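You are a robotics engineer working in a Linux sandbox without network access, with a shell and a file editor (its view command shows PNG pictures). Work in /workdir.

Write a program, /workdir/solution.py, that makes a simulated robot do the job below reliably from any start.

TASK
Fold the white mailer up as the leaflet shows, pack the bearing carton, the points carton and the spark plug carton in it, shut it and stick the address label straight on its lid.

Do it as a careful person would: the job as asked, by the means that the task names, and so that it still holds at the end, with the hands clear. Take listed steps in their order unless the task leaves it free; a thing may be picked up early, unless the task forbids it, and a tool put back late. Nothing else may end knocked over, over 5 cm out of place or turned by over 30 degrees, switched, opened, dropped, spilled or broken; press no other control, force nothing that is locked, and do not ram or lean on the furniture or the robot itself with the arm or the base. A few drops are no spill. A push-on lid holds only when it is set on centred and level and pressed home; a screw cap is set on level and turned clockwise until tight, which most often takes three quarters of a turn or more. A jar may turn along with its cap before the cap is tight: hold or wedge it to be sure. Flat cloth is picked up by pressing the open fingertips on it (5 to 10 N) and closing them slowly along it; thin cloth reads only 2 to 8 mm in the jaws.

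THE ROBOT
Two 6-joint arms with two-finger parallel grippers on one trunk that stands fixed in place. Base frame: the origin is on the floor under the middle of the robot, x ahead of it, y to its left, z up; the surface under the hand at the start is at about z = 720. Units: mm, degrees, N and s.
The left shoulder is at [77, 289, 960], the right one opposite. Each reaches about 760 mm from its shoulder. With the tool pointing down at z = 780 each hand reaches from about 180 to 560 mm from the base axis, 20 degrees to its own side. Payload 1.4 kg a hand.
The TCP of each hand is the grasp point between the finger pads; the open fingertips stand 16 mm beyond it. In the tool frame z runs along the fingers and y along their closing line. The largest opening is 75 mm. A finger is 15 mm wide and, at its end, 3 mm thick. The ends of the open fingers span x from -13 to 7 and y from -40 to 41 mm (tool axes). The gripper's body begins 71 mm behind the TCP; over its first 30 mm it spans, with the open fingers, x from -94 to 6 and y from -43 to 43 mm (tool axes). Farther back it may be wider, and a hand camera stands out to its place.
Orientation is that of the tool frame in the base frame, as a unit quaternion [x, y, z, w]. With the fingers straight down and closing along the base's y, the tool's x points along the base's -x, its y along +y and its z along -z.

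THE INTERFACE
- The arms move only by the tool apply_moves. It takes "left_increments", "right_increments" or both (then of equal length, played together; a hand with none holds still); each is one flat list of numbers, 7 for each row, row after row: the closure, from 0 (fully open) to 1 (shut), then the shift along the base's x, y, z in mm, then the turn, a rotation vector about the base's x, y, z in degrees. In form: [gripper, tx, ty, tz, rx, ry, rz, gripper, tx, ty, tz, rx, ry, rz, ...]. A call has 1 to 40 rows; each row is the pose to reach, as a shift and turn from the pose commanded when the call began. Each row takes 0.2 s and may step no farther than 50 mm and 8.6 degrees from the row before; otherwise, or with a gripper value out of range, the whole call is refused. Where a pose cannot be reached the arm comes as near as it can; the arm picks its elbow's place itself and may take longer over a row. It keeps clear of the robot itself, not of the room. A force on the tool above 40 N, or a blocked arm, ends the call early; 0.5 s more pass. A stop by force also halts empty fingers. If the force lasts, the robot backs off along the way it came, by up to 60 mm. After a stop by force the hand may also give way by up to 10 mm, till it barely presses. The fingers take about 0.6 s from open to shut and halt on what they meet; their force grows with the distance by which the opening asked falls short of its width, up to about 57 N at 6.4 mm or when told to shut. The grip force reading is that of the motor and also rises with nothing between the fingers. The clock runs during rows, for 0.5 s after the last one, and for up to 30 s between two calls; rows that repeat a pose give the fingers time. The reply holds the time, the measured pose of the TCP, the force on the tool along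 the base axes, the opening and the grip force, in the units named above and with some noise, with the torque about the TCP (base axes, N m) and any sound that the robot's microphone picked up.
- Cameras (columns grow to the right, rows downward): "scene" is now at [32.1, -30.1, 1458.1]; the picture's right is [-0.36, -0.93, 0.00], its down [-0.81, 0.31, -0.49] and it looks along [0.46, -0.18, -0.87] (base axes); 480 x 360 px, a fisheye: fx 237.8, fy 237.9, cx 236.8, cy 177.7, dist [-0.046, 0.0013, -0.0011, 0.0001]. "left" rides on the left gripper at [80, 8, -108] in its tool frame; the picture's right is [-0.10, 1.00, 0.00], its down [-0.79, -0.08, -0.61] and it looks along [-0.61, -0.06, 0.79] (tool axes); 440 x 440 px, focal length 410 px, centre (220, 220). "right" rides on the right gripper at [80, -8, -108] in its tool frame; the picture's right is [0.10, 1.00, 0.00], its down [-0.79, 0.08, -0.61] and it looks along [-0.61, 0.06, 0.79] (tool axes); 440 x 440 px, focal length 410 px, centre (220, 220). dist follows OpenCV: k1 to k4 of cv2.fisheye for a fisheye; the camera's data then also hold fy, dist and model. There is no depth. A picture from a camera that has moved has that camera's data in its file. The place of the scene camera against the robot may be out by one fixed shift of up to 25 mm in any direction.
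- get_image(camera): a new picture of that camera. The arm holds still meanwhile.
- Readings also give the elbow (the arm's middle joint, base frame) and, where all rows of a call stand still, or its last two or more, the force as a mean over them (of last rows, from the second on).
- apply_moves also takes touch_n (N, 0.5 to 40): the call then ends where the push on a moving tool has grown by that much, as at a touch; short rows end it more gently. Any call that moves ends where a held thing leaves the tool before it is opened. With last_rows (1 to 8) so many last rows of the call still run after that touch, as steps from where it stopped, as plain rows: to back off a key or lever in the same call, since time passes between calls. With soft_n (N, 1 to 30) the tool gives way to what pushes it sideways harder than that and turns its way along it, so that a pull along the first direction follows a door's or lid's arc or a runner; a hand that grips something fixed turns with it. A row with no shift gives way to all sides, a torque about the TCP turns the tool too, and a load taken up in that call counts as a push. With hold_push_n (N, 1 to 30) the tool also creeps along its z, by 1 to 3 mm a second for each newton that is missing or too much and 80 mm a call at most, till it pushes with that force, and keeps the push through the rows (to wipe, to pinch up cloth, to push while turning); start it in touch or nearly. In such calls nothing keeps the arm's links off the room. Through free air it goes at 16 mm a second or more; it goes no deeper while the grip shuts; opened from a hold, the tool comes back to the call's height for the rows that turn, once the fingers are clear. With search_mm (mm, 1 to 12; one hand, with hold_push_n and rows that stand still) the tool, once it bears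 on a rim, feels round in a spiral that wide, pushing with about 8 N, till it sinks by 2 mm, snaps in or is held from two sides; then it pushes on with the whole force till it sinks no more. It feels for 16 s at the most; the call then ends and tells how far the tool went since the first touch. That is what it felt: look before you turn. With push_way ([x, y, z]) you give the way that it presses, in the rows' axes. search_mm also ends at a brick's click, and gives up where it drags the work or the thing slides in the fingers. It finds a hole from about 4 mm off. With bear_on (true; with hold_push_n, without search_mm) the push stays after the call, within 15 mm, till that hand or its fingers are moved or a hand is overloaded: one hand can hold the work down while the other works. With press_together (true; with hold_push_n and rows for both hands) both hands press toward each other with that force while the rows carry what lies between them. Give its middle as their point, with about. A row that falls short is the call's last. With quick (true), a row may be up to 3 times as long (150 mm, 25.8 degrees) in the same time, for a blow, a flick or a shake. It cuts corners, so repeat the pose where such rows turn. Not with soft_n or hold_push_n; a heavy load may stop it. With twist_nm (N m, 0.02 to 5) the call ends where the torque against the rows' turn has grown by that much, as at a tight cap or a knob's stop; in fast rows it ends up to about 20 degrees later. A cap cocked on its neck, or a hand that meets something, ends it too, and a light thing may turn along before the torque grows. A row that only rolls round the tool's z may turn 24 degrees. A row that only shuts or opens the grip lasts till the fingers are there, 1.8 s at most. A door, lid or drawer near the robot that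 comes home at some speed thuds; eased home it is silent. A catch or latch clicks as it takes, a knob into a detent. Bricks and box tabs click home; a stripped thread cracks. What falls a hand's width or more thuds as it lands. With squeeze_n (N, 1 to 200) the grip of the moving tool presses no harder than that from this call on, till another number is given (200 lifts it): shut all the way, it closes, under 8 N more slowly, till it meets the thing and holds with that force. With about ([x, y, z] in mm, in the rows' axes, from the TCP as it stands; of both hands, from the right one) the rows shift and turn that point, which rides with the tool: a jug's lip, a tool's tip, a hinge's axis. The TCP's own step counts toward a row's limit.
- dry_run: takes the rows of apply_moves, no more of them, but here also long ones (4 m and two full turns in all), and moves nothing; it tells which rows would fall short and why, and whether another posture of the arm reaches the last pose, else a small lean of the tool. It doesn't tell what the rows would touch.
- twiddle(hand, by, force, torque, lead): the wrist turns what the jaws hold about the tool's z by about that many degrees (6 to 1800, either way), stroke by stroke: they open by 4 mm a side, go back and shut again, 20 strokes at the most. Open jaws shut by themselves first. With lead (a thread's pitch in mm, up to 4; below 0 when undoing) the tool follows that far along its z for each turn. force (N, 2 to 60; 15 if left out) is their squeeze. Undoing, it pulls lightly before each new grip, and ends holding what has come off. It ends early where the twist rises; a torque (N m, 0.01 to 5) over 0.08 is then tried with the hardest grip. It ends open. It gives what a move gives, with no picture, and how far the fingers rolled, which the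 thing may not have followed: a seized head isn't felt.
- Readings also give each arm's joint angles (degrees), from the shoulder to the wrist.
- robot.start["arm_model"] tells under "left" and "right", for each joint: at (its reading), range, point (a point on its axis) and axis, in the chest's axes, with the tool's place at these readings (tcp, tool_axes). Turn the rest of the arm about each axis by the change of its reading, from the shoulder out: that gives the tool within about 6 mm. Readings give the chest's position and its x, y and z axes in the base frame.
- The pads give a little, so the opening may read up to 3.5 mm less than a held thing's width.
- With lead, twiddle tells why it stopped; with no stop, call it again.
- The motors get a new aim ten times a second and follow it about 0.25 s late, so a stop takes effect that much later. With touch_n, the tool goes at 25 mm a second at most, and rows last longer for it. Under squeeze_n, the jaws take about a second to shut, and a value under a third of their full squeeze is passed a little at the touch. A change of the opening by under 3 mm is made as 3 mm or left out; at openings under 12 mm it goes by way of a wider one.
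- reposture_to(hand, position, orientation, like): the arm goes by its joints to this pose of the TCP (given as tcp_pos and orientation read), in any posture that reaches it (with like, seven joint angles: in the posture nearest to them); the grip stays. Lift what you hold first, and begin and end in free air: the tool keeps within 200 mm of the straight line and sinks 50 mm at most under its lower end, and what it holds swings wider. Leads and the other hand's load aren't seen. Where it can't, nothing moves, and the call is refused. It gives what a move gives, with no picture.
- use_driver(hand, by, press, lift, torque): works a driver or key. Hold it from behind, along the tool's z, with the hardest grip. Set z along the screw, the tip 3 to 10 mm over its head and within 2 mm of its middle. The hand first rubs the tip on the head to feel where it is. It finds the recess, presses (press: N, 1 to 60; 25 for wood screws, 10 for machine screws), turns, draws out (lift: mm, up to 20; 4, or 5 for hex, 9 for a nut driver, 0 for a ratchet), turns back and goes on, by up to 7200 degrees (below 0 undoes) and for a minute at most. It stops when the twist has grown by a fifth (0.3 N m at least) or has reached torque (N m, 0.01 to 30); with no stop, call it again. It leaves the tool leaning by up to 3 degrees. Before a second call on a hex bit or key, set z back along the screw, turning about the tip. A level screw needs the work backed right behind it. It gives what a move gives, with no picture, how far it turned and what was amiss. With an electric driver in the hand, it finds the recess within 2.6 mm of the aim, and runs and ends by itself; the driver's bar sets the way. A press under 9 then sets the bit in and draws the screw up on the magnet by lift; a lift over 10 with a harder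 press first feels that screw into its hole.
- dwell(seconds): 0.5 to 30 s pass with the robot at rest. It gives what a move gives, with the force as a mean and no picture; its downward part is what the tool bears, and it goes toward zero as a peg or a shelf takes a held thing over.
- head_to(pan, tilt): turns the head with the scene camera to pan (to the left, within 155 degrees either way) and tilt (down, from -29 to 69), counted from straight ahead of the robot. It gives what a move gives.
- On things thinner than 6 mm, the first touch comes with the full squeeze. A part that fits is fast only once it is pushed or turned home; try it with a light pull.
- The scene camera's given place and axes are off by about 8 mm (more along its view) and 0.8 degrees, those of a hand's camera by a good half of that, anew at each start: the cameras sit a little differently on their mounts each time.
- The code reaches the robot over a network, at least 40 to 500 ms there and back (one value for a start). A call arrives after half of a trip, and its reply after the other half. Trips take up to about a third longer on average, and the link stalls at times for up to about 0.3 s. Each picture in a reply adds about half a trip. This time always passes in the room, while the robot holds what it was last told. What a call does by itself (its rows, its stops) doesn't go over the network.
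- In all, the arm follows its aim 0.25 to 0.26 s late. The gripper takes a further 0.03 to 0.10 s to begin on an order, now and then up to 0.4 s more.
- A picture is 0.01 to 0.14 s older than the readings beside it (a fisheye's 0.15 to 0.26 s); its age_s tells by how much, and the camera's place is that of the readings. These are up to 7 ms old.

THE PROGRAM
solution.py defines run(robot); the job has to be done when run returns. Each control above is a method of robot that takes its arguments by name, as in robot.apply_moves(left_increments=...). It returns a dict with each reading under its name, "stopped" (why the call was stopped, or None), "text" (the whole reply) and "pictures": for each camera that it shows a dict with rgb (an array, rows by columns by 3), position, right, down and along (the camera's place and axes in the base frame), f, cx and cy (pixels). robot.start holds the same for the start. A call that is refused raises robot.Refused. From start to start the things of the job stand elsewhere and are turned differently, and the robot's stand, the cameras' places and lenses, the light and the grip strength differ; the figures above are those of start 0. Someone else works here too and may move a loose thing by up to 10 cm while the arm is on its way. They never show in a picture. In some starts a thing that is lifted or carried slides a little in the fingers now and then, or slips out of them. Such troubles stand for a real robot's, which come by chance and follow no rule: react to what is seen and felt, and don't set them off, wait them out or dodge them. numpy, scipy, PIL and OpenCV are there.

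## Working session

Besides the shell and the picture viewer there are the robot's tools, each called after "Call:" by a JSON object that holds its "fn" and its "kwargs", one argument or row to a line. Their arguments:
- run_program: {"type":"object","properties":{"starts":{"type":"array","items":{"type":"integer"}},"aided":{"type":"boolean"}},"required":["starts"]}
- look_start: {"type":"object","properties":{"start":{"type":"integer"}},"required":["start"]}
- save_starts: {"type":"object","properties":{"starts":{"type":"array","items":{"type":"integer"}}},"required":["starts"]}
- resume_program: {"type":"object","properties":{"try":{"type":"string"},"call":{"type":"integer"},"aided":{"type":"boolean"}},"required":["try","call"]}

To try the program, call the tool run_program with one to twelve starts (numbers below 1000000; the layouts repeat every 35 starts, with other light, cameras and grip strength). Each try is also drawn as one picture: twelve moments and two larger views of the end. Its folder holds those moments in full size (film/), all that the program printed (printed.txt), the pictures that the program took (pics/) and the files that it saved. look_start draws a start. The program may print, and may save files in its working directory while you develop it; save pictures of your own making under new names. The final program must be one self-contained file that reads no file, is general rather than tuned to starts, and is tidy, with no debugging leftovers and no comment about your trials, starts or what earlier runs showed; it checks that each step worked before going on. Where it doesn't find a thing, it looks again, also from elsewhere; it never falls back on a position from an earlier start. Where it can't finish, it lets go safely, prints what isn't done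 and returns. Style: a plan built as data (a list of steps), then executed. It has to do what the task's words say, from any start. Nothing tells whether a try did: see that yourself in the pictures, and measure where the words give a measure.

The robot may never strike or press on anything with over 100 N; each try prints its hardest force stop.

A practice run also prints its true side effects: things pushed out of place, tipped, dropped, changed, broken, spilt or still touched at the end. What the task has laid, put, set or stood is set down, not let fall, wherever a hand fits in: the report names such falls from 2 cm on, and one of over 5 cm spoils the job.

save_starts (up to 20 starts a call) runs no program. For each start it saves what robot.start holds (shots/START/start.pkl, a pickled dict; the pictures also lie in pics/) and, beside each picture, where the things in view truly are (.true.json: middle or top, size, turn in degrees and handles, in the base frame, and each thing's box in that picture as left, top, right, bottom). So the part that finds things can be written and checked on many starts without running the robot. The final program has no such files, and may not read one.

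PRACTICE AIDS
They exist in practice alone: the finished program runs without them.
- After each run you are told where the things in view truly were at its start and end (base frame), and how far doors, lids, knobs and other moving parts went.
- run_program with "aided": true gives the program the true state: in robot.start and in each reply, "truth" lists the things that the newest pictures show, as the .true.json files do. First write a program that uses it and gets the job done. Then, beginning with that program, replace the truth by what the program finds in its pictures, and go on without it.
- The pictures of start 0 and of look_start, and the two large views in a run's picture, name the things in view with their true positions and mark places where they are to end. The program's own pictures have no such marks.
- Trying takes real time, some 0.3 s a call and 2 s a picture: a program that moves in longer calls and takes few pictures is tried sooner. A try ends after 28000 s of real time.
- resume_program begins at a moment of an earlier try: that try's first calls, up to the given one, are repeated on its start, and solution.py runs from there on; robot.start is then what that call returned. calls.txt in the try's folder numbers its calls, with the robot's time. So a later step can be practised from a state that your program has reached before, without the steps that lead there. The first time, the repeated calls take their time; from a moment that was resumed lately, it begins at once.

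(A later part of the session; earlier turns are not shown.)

```bash
cd /workdir; ls; ls src dev runs | head -120; wc -l src/*.py dev/*.py
```

```text
__pycache__
dev
pics
runs
shots
solution.py
src
start0
v
dev:
back1.py
back2_ears.py
build.sh
cam.py
devlib.py
fit0.py
full1.py
holdscan.py
kfit.py
kin.py
mock.py
plans.py
scan.py
shape.py
sheet.py
side1.py
x.py
x0.py
x1.py
x2.py
x3.py

runs:
002_start1
004_start19
005_start19
006_start18
006_start25
007_start18
008_start18
009_start18
010_start18
011_start18
012_start18
013_start18
014_start18
015_start18
016_start18
017_start18
018_start18
019_start18
020_start18
021_start18
022_start18
023_start18
024_start18
025_start18
026_start18
027_start18
028_start18
029_start18
030_start18
031_start18
032_start18
033_start18
034_start18
035_start18
036_start18
037_start18
038_start18
039_start18
040_start18
041_start18
042_start18
043_start18
044_start18
045_start18
046_start18
047_start18
048_start18
049_start18
050_start18
051_start18
052_start18
053_start18
054_start18
055_start18
056_start18
057_start18

src:
a_geom.py
b_arm.py
b_box.py
c_see.py
d_cal.py
e_job.py
f_fold.py
  144 src/a_geom.py
  293 src/b_arm.py
   54 src/b_box.py
  157 src/c_see.py
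   73 src/d_cal.py
   93 src/e_job.py
  287 src/f_fold.py
   40 dev/back1.py
   29 dev/back2_ears.py
   17 dev/cam.py
   94 dev/devlib.py
   71 dev/fit0.py
   12 dev/full1.py
   20 dev/holdscan.py
   12 dev/kfit.py
   40 dev/kin.py
   70 dev/mock.py
   19 dev/plans.py
   51 dev/scan.py
   54 dev/shape.py
   16 dev/sheet.py
   34 dev/side1.py
   20 dev/x.py
   34 dev/x0.py
   22 dev/x1.py
   38 dev/x2.py
   26 dev/x3.py
 1820 total
```

```bash
cd /workdir; cat src/a_geom.py src/b_arm.py src/b_box.py
```

```text
"""Fold a roll-end mailer, pack three cartons in it, shut it and stick the label on its lid.

Lengths are in mm, angles in degrees. A pose is a 4 x 4 matrix. The mailer's frame has its origin
on the table under the middle of the floor panel, x to the mailer's right and y toward its lid.
"""
import re

import cv2
import numpy as np
from scipy.ndimage import map_coordinates
from scipy.optimize import least_squares
from scipy.spatial.transform import Rotation

TABLE = 720.0
CARD = 2.8
UP = np.array([0.0, 0.0, 1.0])


class Failed(Exception):
    """A step could not be done."""


# ---------------------------------------------------------------- geometry

def unit(v):
    v = np.asarray(v, float)
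    return v / np.linalg.norm(v, axis=-1, keepdims=True)


def wrap(angle):
    return (angle + 180.0) % 360.0 - 180.0


def cos(angle):
    return np.cos(np.radians(angle))


def sin(angle):
    return np.sin(np.radians(angle))


def shift(x=0.0, y=0.0, z=0.0):
    T = np.eye(4)
    T[:3, 3] = x, y, z
    return T


def turn(axis, angle):
    T = np.eye(4)
    i, j = (axis + 1) % 3, (axis + 2) % 3
    T[i, i] = T[j, j] = cos(angle)
    T[j, i] = sin(angle)
    T[i, j] = -T[j, i]
    return T


def rx(angle):
    return turn(0, angle)


def ry(angle):
    return turn(1, angle)


def rz(angle):
    return turn(2, angle)


def nudge(v):
    """The pose given by a shift v[:3] and a rotation vector v[3:]."""
    T = shift(*v[:3])
    T[:3, :3] = cv2.Rodrigues(np.radians(np.asarray(v[3:6], float)))[0]
    return T


def rotvec(R):
    return Rotation.from_matrix(R[:3, :3]).as_rotvec(degrees=True)


def inv(T):
    I = np.eye(4)
    I[:3, :3] = T[:3, :3].T
    I[:3, 3] = -I[:3, :3] @ T[:3, 3]
    return I


def apply(T, points):
    return np.asarray(points, float) @ T[:3, :3].T + T[:3, 3]


def rotate(T, vectors):
    return np.asarray(vectors, float) @ T[:3, :3].T


def yaw_of(T):
    return np.degrees(np.arctan2(T[1, 0], T[0, 0]))


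def on_table(x, y, yaw):
    return shift(x, y, TABLE) @ rz(yaw)


def blend(A, B, s):
    """The pose at the share s of the way from A to B."""
    T = nudge(np.r_[0, 0, 0, s * rotvec(B @ inv(A))]) @ A
    T[:3, 3] = A[:3, 3] + s * (B[:3, 3] - A[:3, 3])
    return T


def gap(A, B):
    """The distance and the angle between two poses."""
    return np.linalg.norm(A[:3, 3] - B[:3, 3]), np.linalg.norm(rotvec(B @ inv(A)))


def tool(point, along, camera_side):
    """The pose of the fingertips at point, with the fingers running along the given direction."""
    z = unit(along)
    x = unit(np.asarray(camera_side, float) - z * np.dot(camera_side, z))
    T = shift(*point)
    T[:3, :3] = np.c_[x, np.cross(z, x), z]
    return T


def heading(azimuth, dip, roll):
    """The fingers point toward azimuth and dip below level; at roll 0 the camera is over them."""
    return rz(azimuth) @ ry(90 + dip) @ rz(180 + roll)


def by_finger(T, toward, width):
    """The pose at which one finger, the one farthest toward the given way, has its tip where T has its origin."""
    return T @ shift(0, -np.sign(T[:3, 1] @ toward) * (width / 2 + 2), 0)


def between(x, table):
    """The rest of a table's row, interpolated at the value x of its first column."""
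    table = np.asarray(table, float)
    return [np.interp(x, table[:, 0], column) for column in table.T[1:]]


def steps(first, last, step):
    """Even steps, none longer than step, from just after first to last."""
    return np.linspace(first, last, int(abs(last - first) / step - 1e-9) + 2)[1:]


# ---------------------------------------------------------------- arms

JOINT_RANGE = np.array([[-148, 173], [-88, 118], [2, 175], [-88, 88], [2, 178], [-118, 118]], float)
FRICTION = np.array([0.28, 1.08, 0.68, 0.6, 0.62, 0.62])     # how far each joint trails its aim
STIFFNESS = np.array([80.0, 80.0, 80.0, 10.0, 10.0, 10.0])   # N m / rad
YIELD = 0.6                                                  # the share of the sag that a push causes too
OPEN = 75.0
TIP = shift(1, 0, 16)                                        # between the fingertips, from the TCP
FLANGE = shift(166.3, 0, -44) @ ry(90)

# What an arm's readings are off by, and how far that may be: joint zeros, sag under the arm's own
# weight, the place and lean of its foot, and the seat of its camera.
ZERO, SAG, FOOT, MOUNT, GEAR = slice(0, 6), slice(6, 12), slice(12, 18), slice(18, 24), slice(24, 30)
ARM_MEAN = np.r_[np.zeros(6), 0, 0.07, 0.15, 1.0, 2.0, 0.5, np.zeros(4), -1.0, 0, np.zeros(12)]
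ARM_SPREAD = np.r_[1.5, 1.5, 1.5, 3, 3, 3, 0.01, 0.05, 0.15, 0.5, 0.8, 0.5, 8, 5, 4, 0.5, 0.6, 0.01,
                   6, 4, 8, 0.6, 0.6, 0.6, 0.4, 0.2, 0.3, 0.3, 0.5, 0.1]


def chain(side, q):
    """The TCP's pose, and a point on each joint's axis and that axis, for the joint angles q."""
    links = ((shift(60, 300 * side, 960), 2, -side, q[0]), (shift(20), 1, 1, q[1]),
             (shift(z=264), 1, 1, q[2] - 90), (shift(245, 0, 60), 1, 1, q[3]),
             (shift(74), 2, side, q[4] - 90), (np.eye(4), 0, -side, q[5]))
    T, points, axes = np.eye(4), [], []
    for link, axis, sign, angle in links:
        T = T @ link @ turn(axis, sign * angle)
        points.append(T[:3, 3])
        axes.append(sign * T[:3, axis])
    return T @ FLANGE, np.array(points), np.array(axes)


def joints_for(side, T):
    """The joint angles for a TCP pose, and the room left to the nearest limit (below 0: out of reach)."""
    wrist = apply(T, [-44, 0, -166.3]) - [60, 300 * side, 960]
    swing = np.degrees(np.arctan2(wrist[1], wrist[0]))
    z, wrist = rotate(rz(-swing), [T[:3, 2], wrist])
    q5 = 90 + side * np.degrees(np.arcsin(np.clip(z[1], -1, 1)))
    pitch = wrap(np.degrees(np.arctan2(-z[2], z[0])) - 90) + 90
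    x, y = wrist[0] - 20 - 74 * cos(pitch), wrist[2] + 74 * sin(pitch)
    upper, fore, span = 264.0, np.hypot(245, 60), np.hypot(x, y)
    bend = np.arccos(np.clip((span ** 2 - upper ** 2 - fore ** 2) / (2 * upper * fore), -1, 1))
    q2 = np.degrees(np.arctan2(x, y) - np.arctan2(fore * np.sin(bend), upper + fore * np.cos(bend)))
    q3 = np.degrees(bend + np.arctan2(60, 245))
    roll = inv(rz(swing) @ ry(pitch) @ rz(side * (q5 - 90))) @ T @ ry(-90)
    q = np.array([-side * swing, q2, q3, pitch - q2 - q3 + 90, q5,
                  -side * np.degrees(np.arctan2(roll[2, 1], roll[1, 1]))])
    return q, min((q - JOINT_RANGE[:, 0]).min(), (JOINT_RANGE[:, 1] - q).min(), upper + fore - span)


def pose_of(position, *axes):
    T = shift(*position)
    u, _, v = np.linalg.svd(np.array(axes, float).T)
    T[:3, :3] = u @ v
    return T


class Arm:
    """One arm: its readings, what it was last told, and where its fingertips truly are."""

    def __init__(self, name, reply):
        self.name, self.side = name, 1 if name == "left" else -1
        self.errors = ARM_MEAN.copy()
        self.read(reply)
        picture = reply["pictures"][name]
        self.lens = inv(chain(self.side, self.q)[0]) @ pose_of(
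            picture["position"], picture["right"], picture["down"], picture["along"])
        self.aim = self.q.copy()        # the joint angles last commanded
        self.lead = np.zeros(6)         # the part of the aim that overcomes the joints' friction
        self.goal = self.q.copy()       # the readings wanted
        self.push = np.zeros(6)         # the force and the torque (N mm) wanted at the fingertips
        self.extra = np.zeros(3)        # the part of that force that keeps them on their path
        self.width = self.opening

    def read(self, reply):
        if self.name + "_joint angles" in reply:
            self.q = np.delete(np.array(reply[self.name + "_joint angles"], float), 2)
            self.opening = reply[self.name + "_opening"]
            self.grip_force = reply[self.name + "_finger_force"]
            self.force = np.array(reply.get(self.name + "_mean force", reply[self.name + "_force"]), float)

    def bent(self, q, errors):
        """How far the links stand from the readings q."""
        T, points, axes = chain(self.side, q)
        weights = ((8.0, apply(T, [-35, 0, -120]), 6), (10.0, (points[2] + points[3]) / 2, 3), (5.0, points[3], 3))
        load = sum((np.arange(6) < reach) * (axes * np.cross(at - points, -newtons * UP)).sum(1)
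                   for newtons, at, reach in weights) / 1000
        return errors[ZERO] + errors[SAG] * load + errors[GEAR] * (q - [30, 25, 90, 50, 90, 0]) / 60

    def foot(self, errors):
        shoulder = shift(60, 300 * self.side, 960)
        return shoulder @ nudge(errors[FOOT]) @ inv(shoulder)

    def tcp(self, q, errors):
        return self.foot(errors) @ chain(self.side, q + self.bent(q, errors))[0]

    def camera(self, q, errors):
        return self.tcp(q, errors) @ self.lens @ nudge(errors[MOUNT])

    def tip_at(self, q):
        return self.tcp(q, self.errors) @ TIP

    @property
    def tip(self):
        torque = np.radians(self.aim - self.lead - self.q) * STIFFNESS
        return self.tip_at(self.q - YIELD * self.errors[SAG] * torque)

    @property
    def wanted(self):
        return self.tip_at(self.goal)

    def solve(self, tip):
        """The readings at which the fingertips truly have this pose, and the room left to the limits."""
        true, room = joints_for(self.side, inv(self.foot(self.errors)) @ tip @ inv(TIP))
        q = true - self.bent(true - self.errors[ZERO], self.errors)
        return q, min(room, (q - JOINT_RANGE[:, 0]).min(), (JOINT_RANGE[:, 1] - q).min())

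    def give(self, q, push):
        """How far the joints' aim has to lie beyond q for the fingertips to push with this force and torque."""
        T, points, axes = chain(self.side, q)
        torque = (axes * (np.cross((T @ TIP)[:3, 3] - points, push[:3]) + push[3:])).sum(1) / 1000
        return np.degrees(torque / STIFFNESS) + YIELD * self.errors[SAG] * torque

    def softness(self):
        """How far the fingertips give way, in mm for each newton, as a 3 x 3 matrix."""
        return np.array([self.tip_at(self.goal + self.give(self.goal, push))[:3, 3] - self.wanted[:3, 3]
                         for push in np.eye(6)[:3]]).T


class Way:
    """A stretch of one hand's motion: where it ends, and its opening and push there.

    Along the direction loose, Rig.follow lets the push alone rule.
    """

    def __init__(self, tip=None, width=None, push=None, joints=None, loose=(0, 0, 0)):
        self.tip, self.width, self.joints, self.loose = tip, width, joints, np.array(loose, float)
        self.push = None if push is None else np.r_[push, np.zeros(6 - len(push))]

    def placed(self, frame, side):
        """This Way, given in frame, in the base frame; for side -1 its mirror image."""
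        T = frame @ np.diag([side, 1, 1, 1])
        tip = None if self.tip is None else T @ self.tip @ np.diag([1, side, 1, 1])
        push = None if self.push is None else np.r_[rotate(T, self.push[:3]), side * rotate(T, self.push[3:])]
        return Way(tip, self.width, push, self.joints, rotate(T, self.loose))


def as_way(step):
    return step if isinstance(step, Way) else Way(step)


SLACK = Way(push=(0, 0, 0))


class Rig:
    """The robot's two arms, moved so that the true fingertips follow given paths."""

    def __init__(self, robot):
        self.robot = robot
        self.left, self.right = Arm("left", robot.start), Arm("right", robot.start)
        self.arms = (self.left, self.right)
        self.heard = ""

    def call(self, control, **arguments):
        reply = getattr(self.robot, control)(**arguments)
        for arm in self.arms:
            arm.read(reply)
        self.heard += str(reply.get("sound", ""))
        return reply

    def wait(self, seconds=0.5):
        self.call("dwell", seconds=seconds)

    def send(self, aims, **options):
        """Plays rows of (joint aims, opening) for one or both arms."""
        arms, rows = list(aims), list(zip(*aims.values()))
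        while rows:
            last, played = [(arm.aim, arm.width) for arm in arms], []
            for number, row in enumerate(rows):
                steps = max(max(np.divide(gap(chain(arm.side, a[0])[0], chain(arm.side, b[0])[0]), (45, 7.5)))
                            for arm, a, b in zip(arms, last, row))
                for s in np.linspace(0, 1, int(steps) + 2)[1:]:
                    played.append((number + (s == 1), [(a[0] + s * (b[0] - a[0]), b[1]) for a, b in zip(last, row)]))
                last = row
            played, increments = played[:40], {}
            for k, arm in enumerate(arms):
                origin, flat = chain(arm.side, arm.aim)[0], []
                for _, row in played:
                    arm.aim, arm.width = row[k]
                    T = chain(arm.side, arm.aim)[0]
                    flat += [1 - arm.width / OPEN, *(T[:3, 3] - origin[:3, 3]), *rotvec(T @ inv(origin))]
                increments[arm.name + "_increments"] = [float(v) for v in flat]
            reply = self.call("apply_moves", **increments, **options)
            trouble = reply["stopped"] or next((key for key in reply if "out of reach" in key), None)
            if trouble:
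                self.resume(arms)
                if "left the tool" not in trouble:
                    raise Failed("a move was cut short: " + trouble)
                played = played[:int(re.search(r"row (\d+)", trouble).group(1))]
            rows = rows[min(played[-1][0], len(rows) - bool(trouble)):]

    def resume(self, moving):
        """A stop makes both arms slack; the one that stood still takes up its push again."""
        held = {arm: [(arm.aim, arm.width)] for arm in self.arms if arm not in moving}
        for arm in self.arms:
            arm.aim = arm.q.copy()
        if held:
            self.send(held)

    def grip(self, arm, width, squeeze=200):
        self.send({arm: [(arm.aim, width)]}, squeeze_n=squeeze)

    def swing(self, targets, speed=200.0):
        """Takes hands through free air, by their joints, to the given poses."""
        self.move({arm: [Way(width=way.width, joints=arm.solve(way.tip)[0])]
                   for arm, way in zip(targets, map(as_way, targets.values()))}, speed)

    def move(self, paths, speed=120.0, **options):
        """Moves one or both hands through lists of Ways, stretch by stretch in step."""
        paths = {arm: list(map(as_way, ways)) for arm, ways in paths.items()}
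        aims = {arm: [] for arm in paths}
        state = {arm: (arm.goal, arm.width, arm.push, arm.lead) for arm in paths}
        for k in range(max(map(len, paths.values()))):
            ways = {arm: ways[k] if k < len(ways) else Way() for arm, ways in paths.items()}
            count = max(self.rows_for(arm, state[arm], way, speed) for arm, way in ways.items())
            for arm, way in ways.items():
                q0, width0, push0, lead = state[arm]
                width = width0 if way.width is None else way.width
                push = push0 if way.push is None else way.push
                q, begin = q0, arm.tip_at(q0)
                for s in np.arange(1, count + 1) / count:
                    last = q
                    if way.joints is not None:
                        q = q0 + s * (way.joints - q0)
                    elif way.tip is not None:
                        q, room = arm.solve(blend(begin, way.tip, s))
                        if room < 1.5:
                            raise Failed("the %s hand can't reach %s" % (arm.name, way.tip[:3, 3].round()))
                    lead = np.clip(lead + 12 * (q - last), -FRICTION, FRICTION)
                    aims[arm].append((q + lead + arm.give(q, push0 + s * (push - push0)),
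                                      width0 + s * (width - width0)))
                state[arm] = q, width, push, lead
        for arm in paths:
            arm.goal, _, arm.push, arm.lead = state[arm]
            arm.extra = arm.extra * arm.push.any()
        self.send(aims, **options)

    def follow(self, paths, most=6.0, speed=80.0, **options):
        """As move, but with up to so many newtons more, where the work holds the fingertips off their path."""
        for k in range(max(map(len, paths.values()))):
            step = {}
            for arm, ways in paths.items():
                way = as_way(ways[min(k, len(ways) - 1)])
                firm = np.eye(3) - np.outer(way.loose, way.loose)
                extra = firm @ (arm.extra + 0.8 * np.linalg.solve(
                    firm @ arm.softness() @ firm + np.eye(3), (arm.wanted - arm.tip)[:3, 3]))
                arm.extra = extra * min(1.0, most / max(np.linalg.norm(extra), 1e-6))
                step[arm] = [Way(way.tip, way.width, np.r_[arm.extra, 0, 0, 0] + (0 if way.push is None else way.push))]
            self.move(step, speed, **options)

    @staticmethod
    def rows_for(arm, state, way, speed):
        q0, width, push, _ = state
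        begin = arm.tip_at(q0)
        end = way.tip if way.tip is not None else begin if way.joints is None else arm.tip_at(way.joints)
        distance, angle = gap(begin, end)
        swing = np.abs(arm.solve(end)[0] - q0).max()
        rows = max(distance / (0.2 * speed), max(angle, swing) / min(0.05 * speed, 5.0))
        if way.joints is not None:
            rows = max(rows, np.abs(way.joints - q0)[:3].sum() / (0.025 * speed))
        if way.width is not None:
            rows = max(rows, abs(way.width - width) / (0.4 * speed))
        if way.push is not None:
            rows = max(rows, np.linalg.norm((way.push - push) / [2, 2, 2, 150, 150, 150]))
        return max(1, int(np.ceil(rows)))

    def settle(self, *arms, within=0.8, tries=4):
        """Trims the aim of free hands till the readings are the wanted ones."""
        for _ in range(tries):
            self.wait()
            aims = {}
            for arm in arms:
                distance, angle = gap(arm.tip, arm.wanted)
                if distance > within or angle > within:
                    miss = arm.goal - arm.q
                    onward = np.sign(miss) == np.sign(arm.lead)
                    trimmed = np.where(onward, arm.lead + miss, np.sign(miss) * 0.85 * FRICTION)
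                    arm.lead = np.where(np.abs(miss) > 0.12, np.clip(trimmed, -3, 3), arm.lead)
                    aims[arm] = [(arm.goal + arm.lead + arm.give(arm.goal, arm.push), arm.width)]
            if not aims:
                return
            self.send(aims)


# ---------------------------------------------------------------- the mailer

def mirrored(half):
    return list(half) + [(-x, y) for x, y in half[::-1] if x]


def flipped(outline, sx=1, sy=1):
    return [(sx * x, sy * y) for x, y in outline[::sx * sy]]


def list_panels():
    """Each panel of the flat blank: its parent, a point of its crease, the way it runs from there, its outline."""
    panels = {
        "floor": (None, None, None, mirrored([(103.3, -61.5), (103.3, 61.5)])),
        "front": ("floor", (0, -61.5), (0, -1), mirrored(
            [(0, -111.5), (4, -112.3), (7.2, -114.5), (9.3, -118), (10, -122.3), (99.8, -122.3), (99.8, -61.5)])),
        "back": ("floor", (0, 61.5), (0, 1), mirrored([(99.8, 61.5), (99.8, 122.4)])),
        "lid": ("back", (0, 122.4), (0, 1), mirrored([(92, 122.4), (92, 242.4)])),
        "tuck": ("lid", (0, 242.4), (0, 1), mirrored(
            [(87.8, 242.4), (87.8, 277), (86.3, 283.5), (82, 290), (76, 294.8), (68, 297.3)]))}
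    ear = [(99.8, 64.3), (153.7, 64.3), (157.6, 68), (157.6, 104.2), (133, 118.4), (99.8, 120.7)]
    for side, s in (("left", -1), ("right", 1)):
        for name, parent, x, outline in (
                ("front ear", "front", 99.8, flipped(ear, 1, -1)), ("back ear", "back", 99.8, ear),
                ("outer", "floor", 103.3, [(103.3, -63.3), (164.3, -63.3), (164.3, 63.3), (103.3, 63.3)]),
                ("top", side + " outer", 164.3, [(164.3, -59), (171.1, -59), (171.1, 59), (164.3, 59)]),
                ("inner", side + " top", 171.1, [(171.1, -59), (230.3, -56), (230.3, 56), (171.1, 59)]),
                ("wing", "lid", 92, [(92, 123.5), (97, 123.5), (101, 126.7), (109, 130.6), (115.3, 135.3), (121.7, 141.5),
                                     (133.6, 157), (144.2, 176), (144.2, 217.7), (92, 235.8)])):
            panels[side + " " + name] = parent, (s * x, 0), (s, 0), flipped(outline, s)
    return panels


PANELS = list_panels()


def flat_crease(name):
    """A frame on a panel's crease in the flat blank: x runs out along the panel, z to the mailer's inside."""
    _, point, way, _ = PANELS[name]
    return shift(*point, CARD / 2) @ rz(np.degrees(np.arctan2(way[1], way[0])))


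def folded(name, angles):
    """The pose that takes a panel's points from the flat blank to their place with the creases at these angles."""
    if PANELS[name][0] is None:
        return np.eye(4)
    return crease(name, angles) @ ry(-angles.get(name, 0.0)) @ inv(flat_crease(name))


def crease(name, angles):
    """Where that frame of a panel's crease is with the other creases at these angles."""
    return folded(PANELS[name][0], angles) @ flat_crease(name)
```

```bash
cd /workdir; cat src/e_job.py src/f_fold.py; cat dev/x.py; cat dev/build.sh
```

```text
# ---------------------------------------------------------------- the job

HEAD = dict(pan=0.0, tilt=58.0)


class Job:
    """The robot, and what it knows of the things on the table."""

    def __init__(self, robot):
        self.rig = Rig(robot)
        self.left, self.right = self.arms = self.rig.arms
        self.survey = Survey(self.arms)
        self.masks = {}
        self.frame = None           # the mailer's

    def other(self, arm):
        return self.right if arm is self.left else self.left

    def look(self, arm=None):
        """A picture from an arm's camera or from the scene camera, with its corrected pose."""
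        name = arm.name if arm else "scene"
        self.rig.wait()
        view = View(self.rig.call("get_image", camera=name)["pictures"][name])
        if arm:
            view.given, view.pose = arm.q, arm.camera(arm.q, arm.errors)
            view.free = self.masks.get(arm, view.free)
        else:
            view.given, view.pose = view.pose, view.pose @ nudge(self.survey.scene_error)
        return view

    # Paths at the mailer are given in its frame and as for the left hand; the right hand mirrors them.

    def placed(self, paths):
        return {arm: [as_way(way).placed(self.frame, arm.side) for way in ways] for arm, ways in paths.items()}

    def move(self, arm, *ways, **options):
        self.rig.move(self.placed({arm: ways}), **options)

    def follow(self, arm, *ways, **options):
        self.rig.follow(self.placed({arm: ways}), **options)

    def swing(self, arm, way):
        self.rig.swing({arm: self.placed({arm: [way]})[arm][0]})

    def draw_back(self, arm, distance, **options):
        self.rig.move({arm: [SLACK, arm.wanted @ shift(z=-distance)]}, **options)

    def park(self, *arms):
        self.rig.swing({arm: tool((230, 500 * arm.side, 930), -UP, rotate(rz(45 * arm.side), (-1, 0, 0))) for arm in arms})

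    def survey_poses(self, arm, count):
        """Varied poses, well over the table, from which a hand's camera sees the blank."""
        random, poses = np.random.default_rng(0), []
        while len(poses) < count:
            T = rz(random.uniform(-80, 20) * arm.side) @ ry(180 - random.uniform(-20, 45)) @ rx(random.uniform(-25, 25))
            T = T @ rz(random.uniform(-100, 100))
            camera = T @ inv(TIP) @ arm.lens
            target = apply(self.frame, [random.uniform(-130, 130), random.uniform(-60, 170), 0])
            T[:3, 3] = target - rotate(camera, [0, -0.2, 1]) * random.uniform(230, 340) - camera[:3, 3]
            q, room = arm.solve(T)
            if room > 12 and camera[2, 2] < -0.55 and T[2, 3] > TABLE + 115 and 230 < T[0, 3] < 620:
                poses.append(q)
        route = [arm.goal]
        while poses:
            route.append(poses.pop(int(np.argmin([np.abs(q - route[-1]).max() for q in poses]))))
        return route[1:]

    def calibrate(self):
        self.rig.call("head_to", **HEAD)
        self.park(*self.arms)
        view = self.look()
        self.frame, share = find_blank(view)
        self.survey.places.append([*self.frame[:2, 3], yaw_of(self.frame)])
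        self.survey.add(None, view, view.given, *match_blank(view, self.frame, 3)[:2])
        for arm in self.arms:
            views = []
            for q in self.survey_poses(arm, 10):
                self.rig.move({arm: [Way(joints=q, width=OPEN)]}, 200)
                views.append(self.look(arm))
            self.park(arm)
            tips, hand = find_tips(views)
            self.survey.tips[arm] = views[0], tips
            self.masks[arm] = 1 - cv2.dilate(hand.astype(np.float32), np.ones((7, 7)))
            for k, view in enumerate(views):
                view.free, view.pose = self.masks[arm], arm.camera(view.given, arm.errors)
                frame, information, share = match_blank(view, on_table(*self.survey.places[-1]), 45 if k < 3 else 15)
                if share > 0.7:
                    self.survey.add(arm, view, view.given, frame, information)
                    sizes = self.survey.solve()
        print(sizes.round(1))
        self.frame = on_table(*self.survey.places[-1])


# ---------------------------------------------------------------- folding

OUT, BACK = np.array([-1.0, 0, 0]), np.array([0, 1.0, 0])


def prise(job, arm, panel, reach, along, lean, camera, angle, squeeze, press):
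    """Lifts a panel's edge off the table: one finger stands behind its crease, the other closes on its edge."""
    hinge, behind = crease(panel, {}), 9
    span = min(reach + behind + 10, OPEN + 4)

    def pose(a, span=None, height=0):
        chord = np.array([reach * cos(a) + behind, reach * sin(a) - CARD])
        return (hinge @ shift(-behind, along, CARD / 2 + height + 5 * abs(sin(lean)))
                @ ry(-np.degrees(np.arctan2(chord[1], chord[0])))
                @ tool(((span or np.linalg.norm(chord)) / 2, 0, 0), (0, sin(lean), -cos(lean)), (0, camera, 0)))

    def push(down, lift):
        standing = rotate(hinge, (0, (down - lift) * sin(lean / 3.5), -down))
        return np.r_[standing + lift * UP, np.cross(rotate(hinge, (-(reach + behind) / 2, 0, 0)), standing - lift * UP)]

    job.swing(arm, Way(pose(0, span, 80), span - 4))
    job.move(arm, pose(0, span, 8))
    job.rig.settle(arm)
    job.move(arm, pose(0, span), Way(push=push(press / 1.6, -press / 5.5)), speed=25)
    job.move(arm, Way(pose(0, reach + behind + 3), reach + behind - 4), speed=25, squeeze_n=squeeze)
    job.rig.grip(arm, 0, squeeze)
    job.move(arm, *[Way(pose(a), push=push(press, 3)) for a in steps(0, angle, 6)], speed=25)
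    job.rig.wait(8)
    #@ brief(job,'prised',arm,'','fW','Llidwing','LinW','LWtop','RinW','RWtop')
    job.move(arm, Way(push=push(8, 0)), speed=50)
    job.rig.grip(arm, span - 4)
    job.move(arm, SLACK, pose(angle * 0.75, span, 12), pose(angle / 3, span, 60), speed=50)


def prise_side(job, arm):
    prise(job, arm, "left inner", 59.2, 0, -20, 1, 44, squeeze=11, press=22)
    #@ brief(job,'side prised',arm,'scene','LinW','LWtop','RinW','RWtop')


def hold_down(job, arm, point, width, lean, force=19):
    """Holds the mailer down at a point of its floor with a hand whose fingers run down along lean."""
    along = np.r_[lean, -np.sqrt(1 - np.dot(lean, lean))]
    aside = -unit(np.r_[lean, 0])
    pose = lambda height, back=0: tool(np.r_[point, height] + back * aside, along, aside)
    job.swing(arm, Way(pose(100, 20), width))
    job.move(arm, pose(55), pose(14, -6))
    job.rig.settle(arm)
    job.move(arm, pose(5), Way(push=force * np.r_[0.4 * along[:2], -1]), speed=40)
    return lambda: job.move(arm, SLACK, pose(20, 3), pose(70, 40), pose(120, 55), shift(x=-210) @ pose(130, 55))


def shove(job, arm, place):
    """Slides the mailer to a new place by its standing front wall."""
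    jaws = lambda height=0: shift(-35, -62, 36 + height) @ heading(0, 75, 180)
    job.swing(arm, Way(jaws(80), 40))
    job.move(arm, jaws())
    job.rig.settle(arm)
    job.rig.grip(arm, 0, 20)
    job.frame = place
    job.move(arm, jaws(), speed=50)
    job.rig.settle(arm)
    job.rig.grip(arm, 40)
    job.move(arm, jaws(80))


def holding(x, height=0.0):
    """Shut fingers on the floor of a mailer whose front and back walls stand."""
    return shift(x, 0, 3 + height) @ heading(60, 57, 150)


def hold_floor(job, arm, x):
    job.move(arm, Way(holding(x, 10), 0, (0, 0, 0)))
    job.rig.settle(arm)
    job.move(arm, holding(x), Way(push=(1, 1, -17)), speed=40)


def fold_front(job, top=155):
    arm, hinge = job.left, crease("front", {})
    #@ job.assume={}
    prise(job, arm, "front", 61, -45, 0, -1, 28, squeeze=11, press=26)

    def fork(a, out=0, height=0):
        tilt = np.interp(a, (15, 70), (30, 14))
        along = unit((-sin(tilt), np.clip((a - 20) / 160, 0, 0.7), -cos(tilt)))
        point = apply(ry(-a), (61, -45, -1.4)) + 11 * along if a < 90 - tilt else apply(ry(-a), (50, -45, -1.4))
        return hinge @ by_finger(tool(point + [out, 0, height], along, (0, -1, 0)), (1, 0, 0), 24)

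    inward = lambda a, force: rotate(hinge @ ry(-a), force * UP)
    job.move(arm, Way(fork(11, 16, 60), 24))
    release = hold_down(job, job.right, (-50, 55), OPEN, (sin(42), 0))
    job.move(arm, fork(11, 16))
    job.rig.settle(arm)
    job.move(arm, fork(11), Way(fork(20), push=inward(20, 3.5)), speed=30)
    #@ job.assume=lambda s:{'front':20+s*(top-20)}; TOUCH.add('front')
    job.follow(arm, *[Way(fork(a), push=inward(a, np.interp(a, (20, 140), (3.5, 5.5)))) for a in (*steps(20, top, 10), top)], most=8)
    #@ brief(job,'front',arm,'left','fW')
    job.rig.wait(10)
    #@ job.assume=lambda s:{'front':top-s*(top-80)}
    job.move(arm, *[Way(fork(a), push=(0, 0, 0)) for a in steps(top, 80, 12)], speed=60)
    #@ job.assume={'front':93}
    job.move(arm, fork(80, height=70))
    release()
    #@ brief(job,'front done',arm,'scene','fW')


def fold_back(job, top=155):
    """The back wall has no free edge, so it is raised by the lid's left wing."""
    arm, helper = job.left, job.right
    #@ job.assume={'front':93}; TOUCH.update(['left wing','lid']); K=('fW','bW','lid','Llidwing')
    prise(job, arm, "left wing", 52.2, -186, -38, 1, 40, squeeze=8, press=18)
    #@ brief(job,'wing',arm,'',*K); true_frame(job)

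    def angles(a):
        return {"back": a, "left wing": np.interp(a, (0, 45, 90, 125), (28, 22, 10, -12)),
                "lid": np.interp(a, (0, 15, 45, 60, 138, 165), (0, 11, 11, 7, 7, -30))}

    def jaws(a, point, dip, skew, width):
        """The jaws round the wing, with the lower finger's tip at a point of the lid's frame."""
        lid = folded("lid", angles(a))
        along = rotate(lid, (cos(skew) * cos(dip), sin(skew), -cos(skew) * sin(dip)))
        normal = rotate(lid, (sin(dip), 0, cos(dip)))
        return by_finger(tool(apply(lid, point), along, np.cross(along, normal)), -normal, width - 3)

    def fork(a):
        x, y, z, dip, skew, width = (np.interp(a, (4, 15, 35, 56), values) for values in (
            (-92, -90, -90, -90), (198, 196, 190, 184), (-6, -4, -3, -2), (38, 32, 24, 22), (20, 15, 0, -22), (28, 22, 16, 14)))
        return Way(jaws(a, (x, y, z), dip, skew, width), width, rotate(rx(a), 2.8 * UP))

    pinch = lambda a, dip=None: jaws(a, (-90, 184, -1), angles(a)["left wing"] if dip is None else dip, -22, 3)

    def raised(a):
        radial = rotate(rx(a + 4), BACK)
        return Way(pinch(a), 0, rotate(rx(a + 4), 3.2 * UP) - np.interp(a, (56, 75, 95), (0, 2, 11)) * radial, loose=radial)

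    def lowered(a, share=1.0, dip=None):
        return Way(pinch(a, dip), 0, share * np.array([0, -0.8, -np.interp(a, (100, 138), (11, 7))]), loose=UP)

    release = hold_down(job, helper, (5, 0), OPEN, (0, sin(38)))
    #@ job.assume={'front':93,'left wing':14}
    entry = [jaws(0, (x, y, z), dip, 20, 30) for x, y, z, dip in (
        (-156, 184, 2.5, 50), (-134, 186, 2.5, 48), (-122, 188, 2.5, 46), (-114, 190, 3, 42), (-106, 193, 4, 40),
        (-99, 196, 5, 38), (-94, 198, 6, 38))]
    job.swing(arm, Way(shift(z=60) @ entry[0], 30))
    job.move(arm, shift(z=3) @ entry[0])
    job.rig.settle(arm)
    job.move(arm, *entry[:2], speed=30)
    #@ brief(job,'under',arm,'left',*K); job.assume=None
    job.follow(arm, *entry[2:], speed=40)
    #@ job.assume=lambda s:{'front':93,**angles(56*s)}
    job.follow(arm, *map(fork, [*steps(0, 16, 4), *steps(16, 56, 7)]), most=5)
    #@ job.assume={'front':93,**angles(56)}
    job.move(arm, Way(pinch(56), 8), speed=40)
    job.rig.grip(arm, 0, 30)
    arm.extra = np.zeros(3)
    #@ brief(job,'pinch',arm,'',*K); job.assume=lambda s:{'front':93,**angles(56+39*s)}
    job.follow(arm, *map(raised, steps(56, 95, 7)), most=2)
    #@ job.assume={'front':93,**angles(95)}
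    release()
    #@ job.assume=lambda s:{'front':93,**angles(95+43*s)}
    job.follow(arm, *map(lowered, steps(95, 138, 6.5)), most=2)
    #@ brief(job,'138',arm,'',*K); job.assume={'front':93,**angles(138)}

    def presser(a, force=0, height=0):
        point = apply(folded("back", {"back": a}), (-45, 61.5 + 46, -1 - height))
        return Way(tool(point, (sin(35), -0.15, -cos(35)), OUT), 0, force * unit((0, -0.5 * sin(a), -1)))

    job.swing(helper, Way(shift(-110, 0, 60) @ presser(138, height=40).tip, 0))
    job.move(helper, presser(138, height=25))
    job.move(helper, presser(138, 5), speed=40)
    #@ job.assume=lambda s:{'front':93,**angles(138+(top-138)*s)}; TOUCH.add('back')
    job.rig.follow(job.placed({arm: [Way(pinch(a), push=(0, 0, np.interp(a, (138, 155), (-4, 2)))) for a in steps(138, top, 5)],
                               helper: [presser(a, 11) for a in steps(138, top, 5)]}), most=6)
    job.rig.wait(10)
    #@ brief(job,'pressed',helper,'scene',*K); job.assume=lambda s:{'front':93,**angles(top+(138-top)*s)}
    job.rig.move(job.placed({arm: [lowered(138)], helper: [presser(138)]}), speed=40)
    #@ job.assume={'front':93,**angles(138)}
    job.move(helper, presser(138, height=25), shift(-170, 0, 80) @ presser(138, height=25).tip)
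    #@ job.assume=lambda s:{'front':93,**angles(138-48*s)}
    job.move(arm, lowered(125, 0.7, -8), lowered(110, 0.5, -4), lowered(100, 0.3, -2), lowered(92, 0.2, 0), speed=60)
    #@ brief(job,'returned',arm,'',*K); job.assume={'front':93,'back':92}
    job.move(arm, SLACK)
    job.rig.grip(arm, 26)
    job.draw_back(arm, 75, speed=60)
    #@ brief(job,'back done',arm,'scene',*K)


STANDING = {"front": 90, "back": 90}


EAR_SWEEPS = {      # the ear's angle, and the fingers' heading as they push it
    "left back ear": ((-40, 5, 42, 75), (20, -5, 40, 75), (50, 10, 38, 90), (80, 28, 32, 102), (135, 48, 30, 118), (165, 58, 30, 132)),
    "left front ear": ((-65, 50, 65, 70), (-10, 60, 58, 70), (50, 32, 52, 45), (110, 2, 55, 15), (165, -28, 50, -28))}


def fold_ear(job, arm, name, first, top=165):
    """Sweeps an ear into the mailer with shut fingers."""
    def stick(a, back=0):
        point = apply(folded(name, {**STANDING, name: a}), (-141, 92 if "back" in name else -92, -5))
        return shift(*point) @ heading(*between(a, EAR_SWEEPS[name])) @ shift(z=-back)

    #@ K=('LfE','LbE','RfE','RbE','bW','fW'); sd=arm.name; nm=name.replace('left',sd); TOUCH.add(nm); base=dict(job.assume)
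    job.move(arm, Way(stick(first, 60), 0), stick(first))
    #@ job.assume=lambda s:{**base,nm:max(base[nm],first+s*(top-first))}
    job.follow(arm, *map(stick, steps(first, top, 15)), most=3)
    job.rig.wait(8)
    #@ brief(job,name[5:],arm,arm.name,*K); job.assume=lambda s:{**base,nm:max(95,top-s*(top-70))}
    job.move(arm, *[Way(stick(a), push=(0, 0, 0)) for a in steps(top, 70, 20)])
    #@ job.assume={**base,nm:95}
    job.move(arm, stick(70, 80))


def right_walls(job, arm):
    """Folding the ears pushes the front and back walls out; this pushes them upright again."""
    #@ K=('LfE','LbE','RfE','RbE','bW','fW','lid'); TOUCH.update(['front','back'])
    for sign, facing in ((-1, heading(20, 50, 45)), (1, heading(-3, 40, 52))):
        stick = lambda y, back=0: shift(-88, sign * y, 40) @ facing @ shift(z=-back)
        job.move(arm, stick(82, 90), stick(82))
        job.move(arm, stick(62), Way(push=(0, -sign * 1.5, 0)), speed=40)
        #@ brief(job,'nudged',arm,'',*K)
        job.move(arm, Way(stick(80), push=(0, 0, 0)), stick(80, 90))
    #@ brief(job,'walls',arm,'',*K)


def fold_side(job, arm):
    """Raises the side wall at the arm's side, rolls it over the ears and clicks its tabs home."""
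    def jaws(x, z, tilt, lean, width):
        """The inner finger's tip is at x and z; with a tilt, the outer finger's is lower."""
        T = tool((x, 0, z), (sin(tilt) * cos(lean), sin(lean), -cos(tilt) * cos(lean)), -BACK)
        return T @ shift(0, np.sign(T[:3, 1] @ OUT) * width / 2, 0)

    def pushing(outer, top, inner, reach, force, drag=0.0):
        panel = folded("left inner", {"left outer": outer, "left top": top, "left inner": inner})
        x, _, z = apply(panel, (-171 - reach, 0, -2))
        tilt, lean, width = between(outer, ((0, 45, 0, 0), (20, 42, 2, 0), (50, 35, 14, 20), (90, 25, 28, 52)))
        return Way(jaws(x, z, tilt, lean, width), width, rotate(panel, (-drag, 0, force)))

    def astride(z, force):
        x, tilt = between(z, ((20, -90, 0), (26, -79, 5), (32, -70, 10), (40, -63, 16), (50, -59, 22), (70, -58, 25)))
        width = (x + 105) / cos(tilt)
        return Way(jaws(x, z, tilt, 28, width), width, (np.interp(z, (25, 55), (0, 3.5)), 0.25 * force, -force))

    def finger():
        return apply(inv(job.frame) @ arm.tip, [(0, -arm.opening / 2, 0), (0, arm.opening / 2, 0)])[:, ::2].dot(
            np.diag([arm.side, 1])).max(0)

    #@ K=[k.replace('L',arm.name[0].upper()) for k in ('LoutW','LWtop','LinW','bW','fW')]; sd=arm.name; TOUCH.update([sd+' inner',sd+' outer',sd+' top'])
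    #@ A=lambda f,t,i:{k.replace('left',sd):v for k,v in {**STANDING,'left outer':f,'left top':t,'left inner':i,'left front ear':90,'left back ear':90}.items()}; job.assume=A(0,0,19)
    entry = lambda x, height=0: Way(jaws(x, 4 + height, 45, 0, 0), 0)
    job.move(arm, entry(-245, 80), entry(-245, 4))
    job.rig.settle(arm)
    job.move(arm, entry(-213), speed=40)
    #@ job.assume=lambda s:A(90*s,5,25)
    job.follow(arm, *[pushing(a, 5, 25, np.interp(a, (40, 90), (32, 20)), 2.2) for a in (0, 5, *range(10, 91, 10))], most=4)
    #@ brief(job,'up',arm,'',*K); job.assume=A(90,15,32)
    job.move(arm, pushing(90, 5, 25, 14, 3))
    job.move(job.other(arm), Way(push=(6, 1, -18)))
    for force in np.arange(7, 18, 1.5):
        job.move(arm, pushing(90, 15, 32, 14, force, 1.5), speed=30)
        job.rig.wait()
        #@ print(force,finger(),end=' '); brief(job,'',arm,'',*K)
        if finger()[0] > -80 or globals().get("MOCK"):
            break
    else:
        raise Failed("the side wall's top crease doesn't give")
    #@ job.assume=None
    force, z = 5.0, 78.0
    for _ in range(25):
        job.move(arm, astride(z - 7, force), speed=40)
        job.rig.wait()
        sunk, z = z - finger()[1], finger()[1]
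        force = np.clip(force + (6 - sunk) / 5, 3, 14)
        #@ print('%.1f'%force,finger(),end=' '); brief(job,'',arm,'',*K)
        if z < 28 or globals().get('MOCK') and _>6:
            break
    #@ brief(job,'rolled',arm,arm.name,*K); save(job,'rolled'+sd)
    job.move(job.other(arm), Way(push=(1, 1, -17)))
    job.move(arm, Way(jaws(-93, 21, 0, 28, 14), 14, (0, 0.7, -3)), speed=30)
    #@ brief(job,'14',arm,arm.name,*K)
    job.rig.grip(arm, 0)
    job.rig.wait(2)
    #@ brief(job,'squeezed',arm,arm.name,*K); save(job,'sq'+sd)
    job.move(arm, SLACK)
    job.rig.grip(arm, 30)
    job.draw_back(arm, 90)
    #@ brief(job,'side done',arm,'scene',*K)


def run(robot):
    job=restore(robot,'055_start18','rolledleft')
    rig,L,R=job.rig,job.left,job.right; arm=L
    K=('LoutW','LWtop','LinW')
    def jaws(x, z, tilt, lean, width):
        T = tool((x, 0, z), (sin(tilt) * cos(lean), sin(lean), -cos(tilt) * cos(lean)), -BACK)
        return T @ shift(0, np.sign(T[:3, 1] @ OUT) * width / 2, 0)
    job.move(R, Way(push=(1, 1, -17)))
    rig.wait(6); brief(job,'dwelt',L,'',*K)
    job.move(arm, Way(jaws(-92, 27, 0, 26, 16), 22, (0, 0, 0)), speed=30)
    rig.grip(arm,0); brief(job,'squeezed',L,'',*K)
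    rig.grip(arm,7); brief(job,'eased',L,'',*K)
    for F in (8,14,20):
        job.move(arm,Way(jaws(-92, 24, 0, 26, 16),push=(0,.25*F,-F)),speed=40); brief(job,'down%d'%F,L,'',*K)
    job.move(arm, SLACK); rig.grip(arm, 30); brief(job,'open',L,'left',*K); job.draw_back(arm, 70)
    P=lambda z:shift(-98.5,-25,z)@heading(90,70,180)
    job.move(L,Way(P(80),0),P(74)); rig.settle(L); brief(job,'over',L,'',*K)
    for F in (5,12,19,26):
        job.move(L,Way(P(65),push=(0,0.15*F,-F)),speed=30); brief(job,'F%d'%F,L,'',*K)
    job.move(L,SLACK,P(100)); rig.wait(10); brief(job,'end',L,'left',*K); save(job,'left')
#!/bin/bash
cd /workdir; cat src/*.py dev/devlib.py dev/shape.py $1 | sed -E 's/^( *)#@ /\1/' > solution.py; python3 -m py_compile solution.py
```

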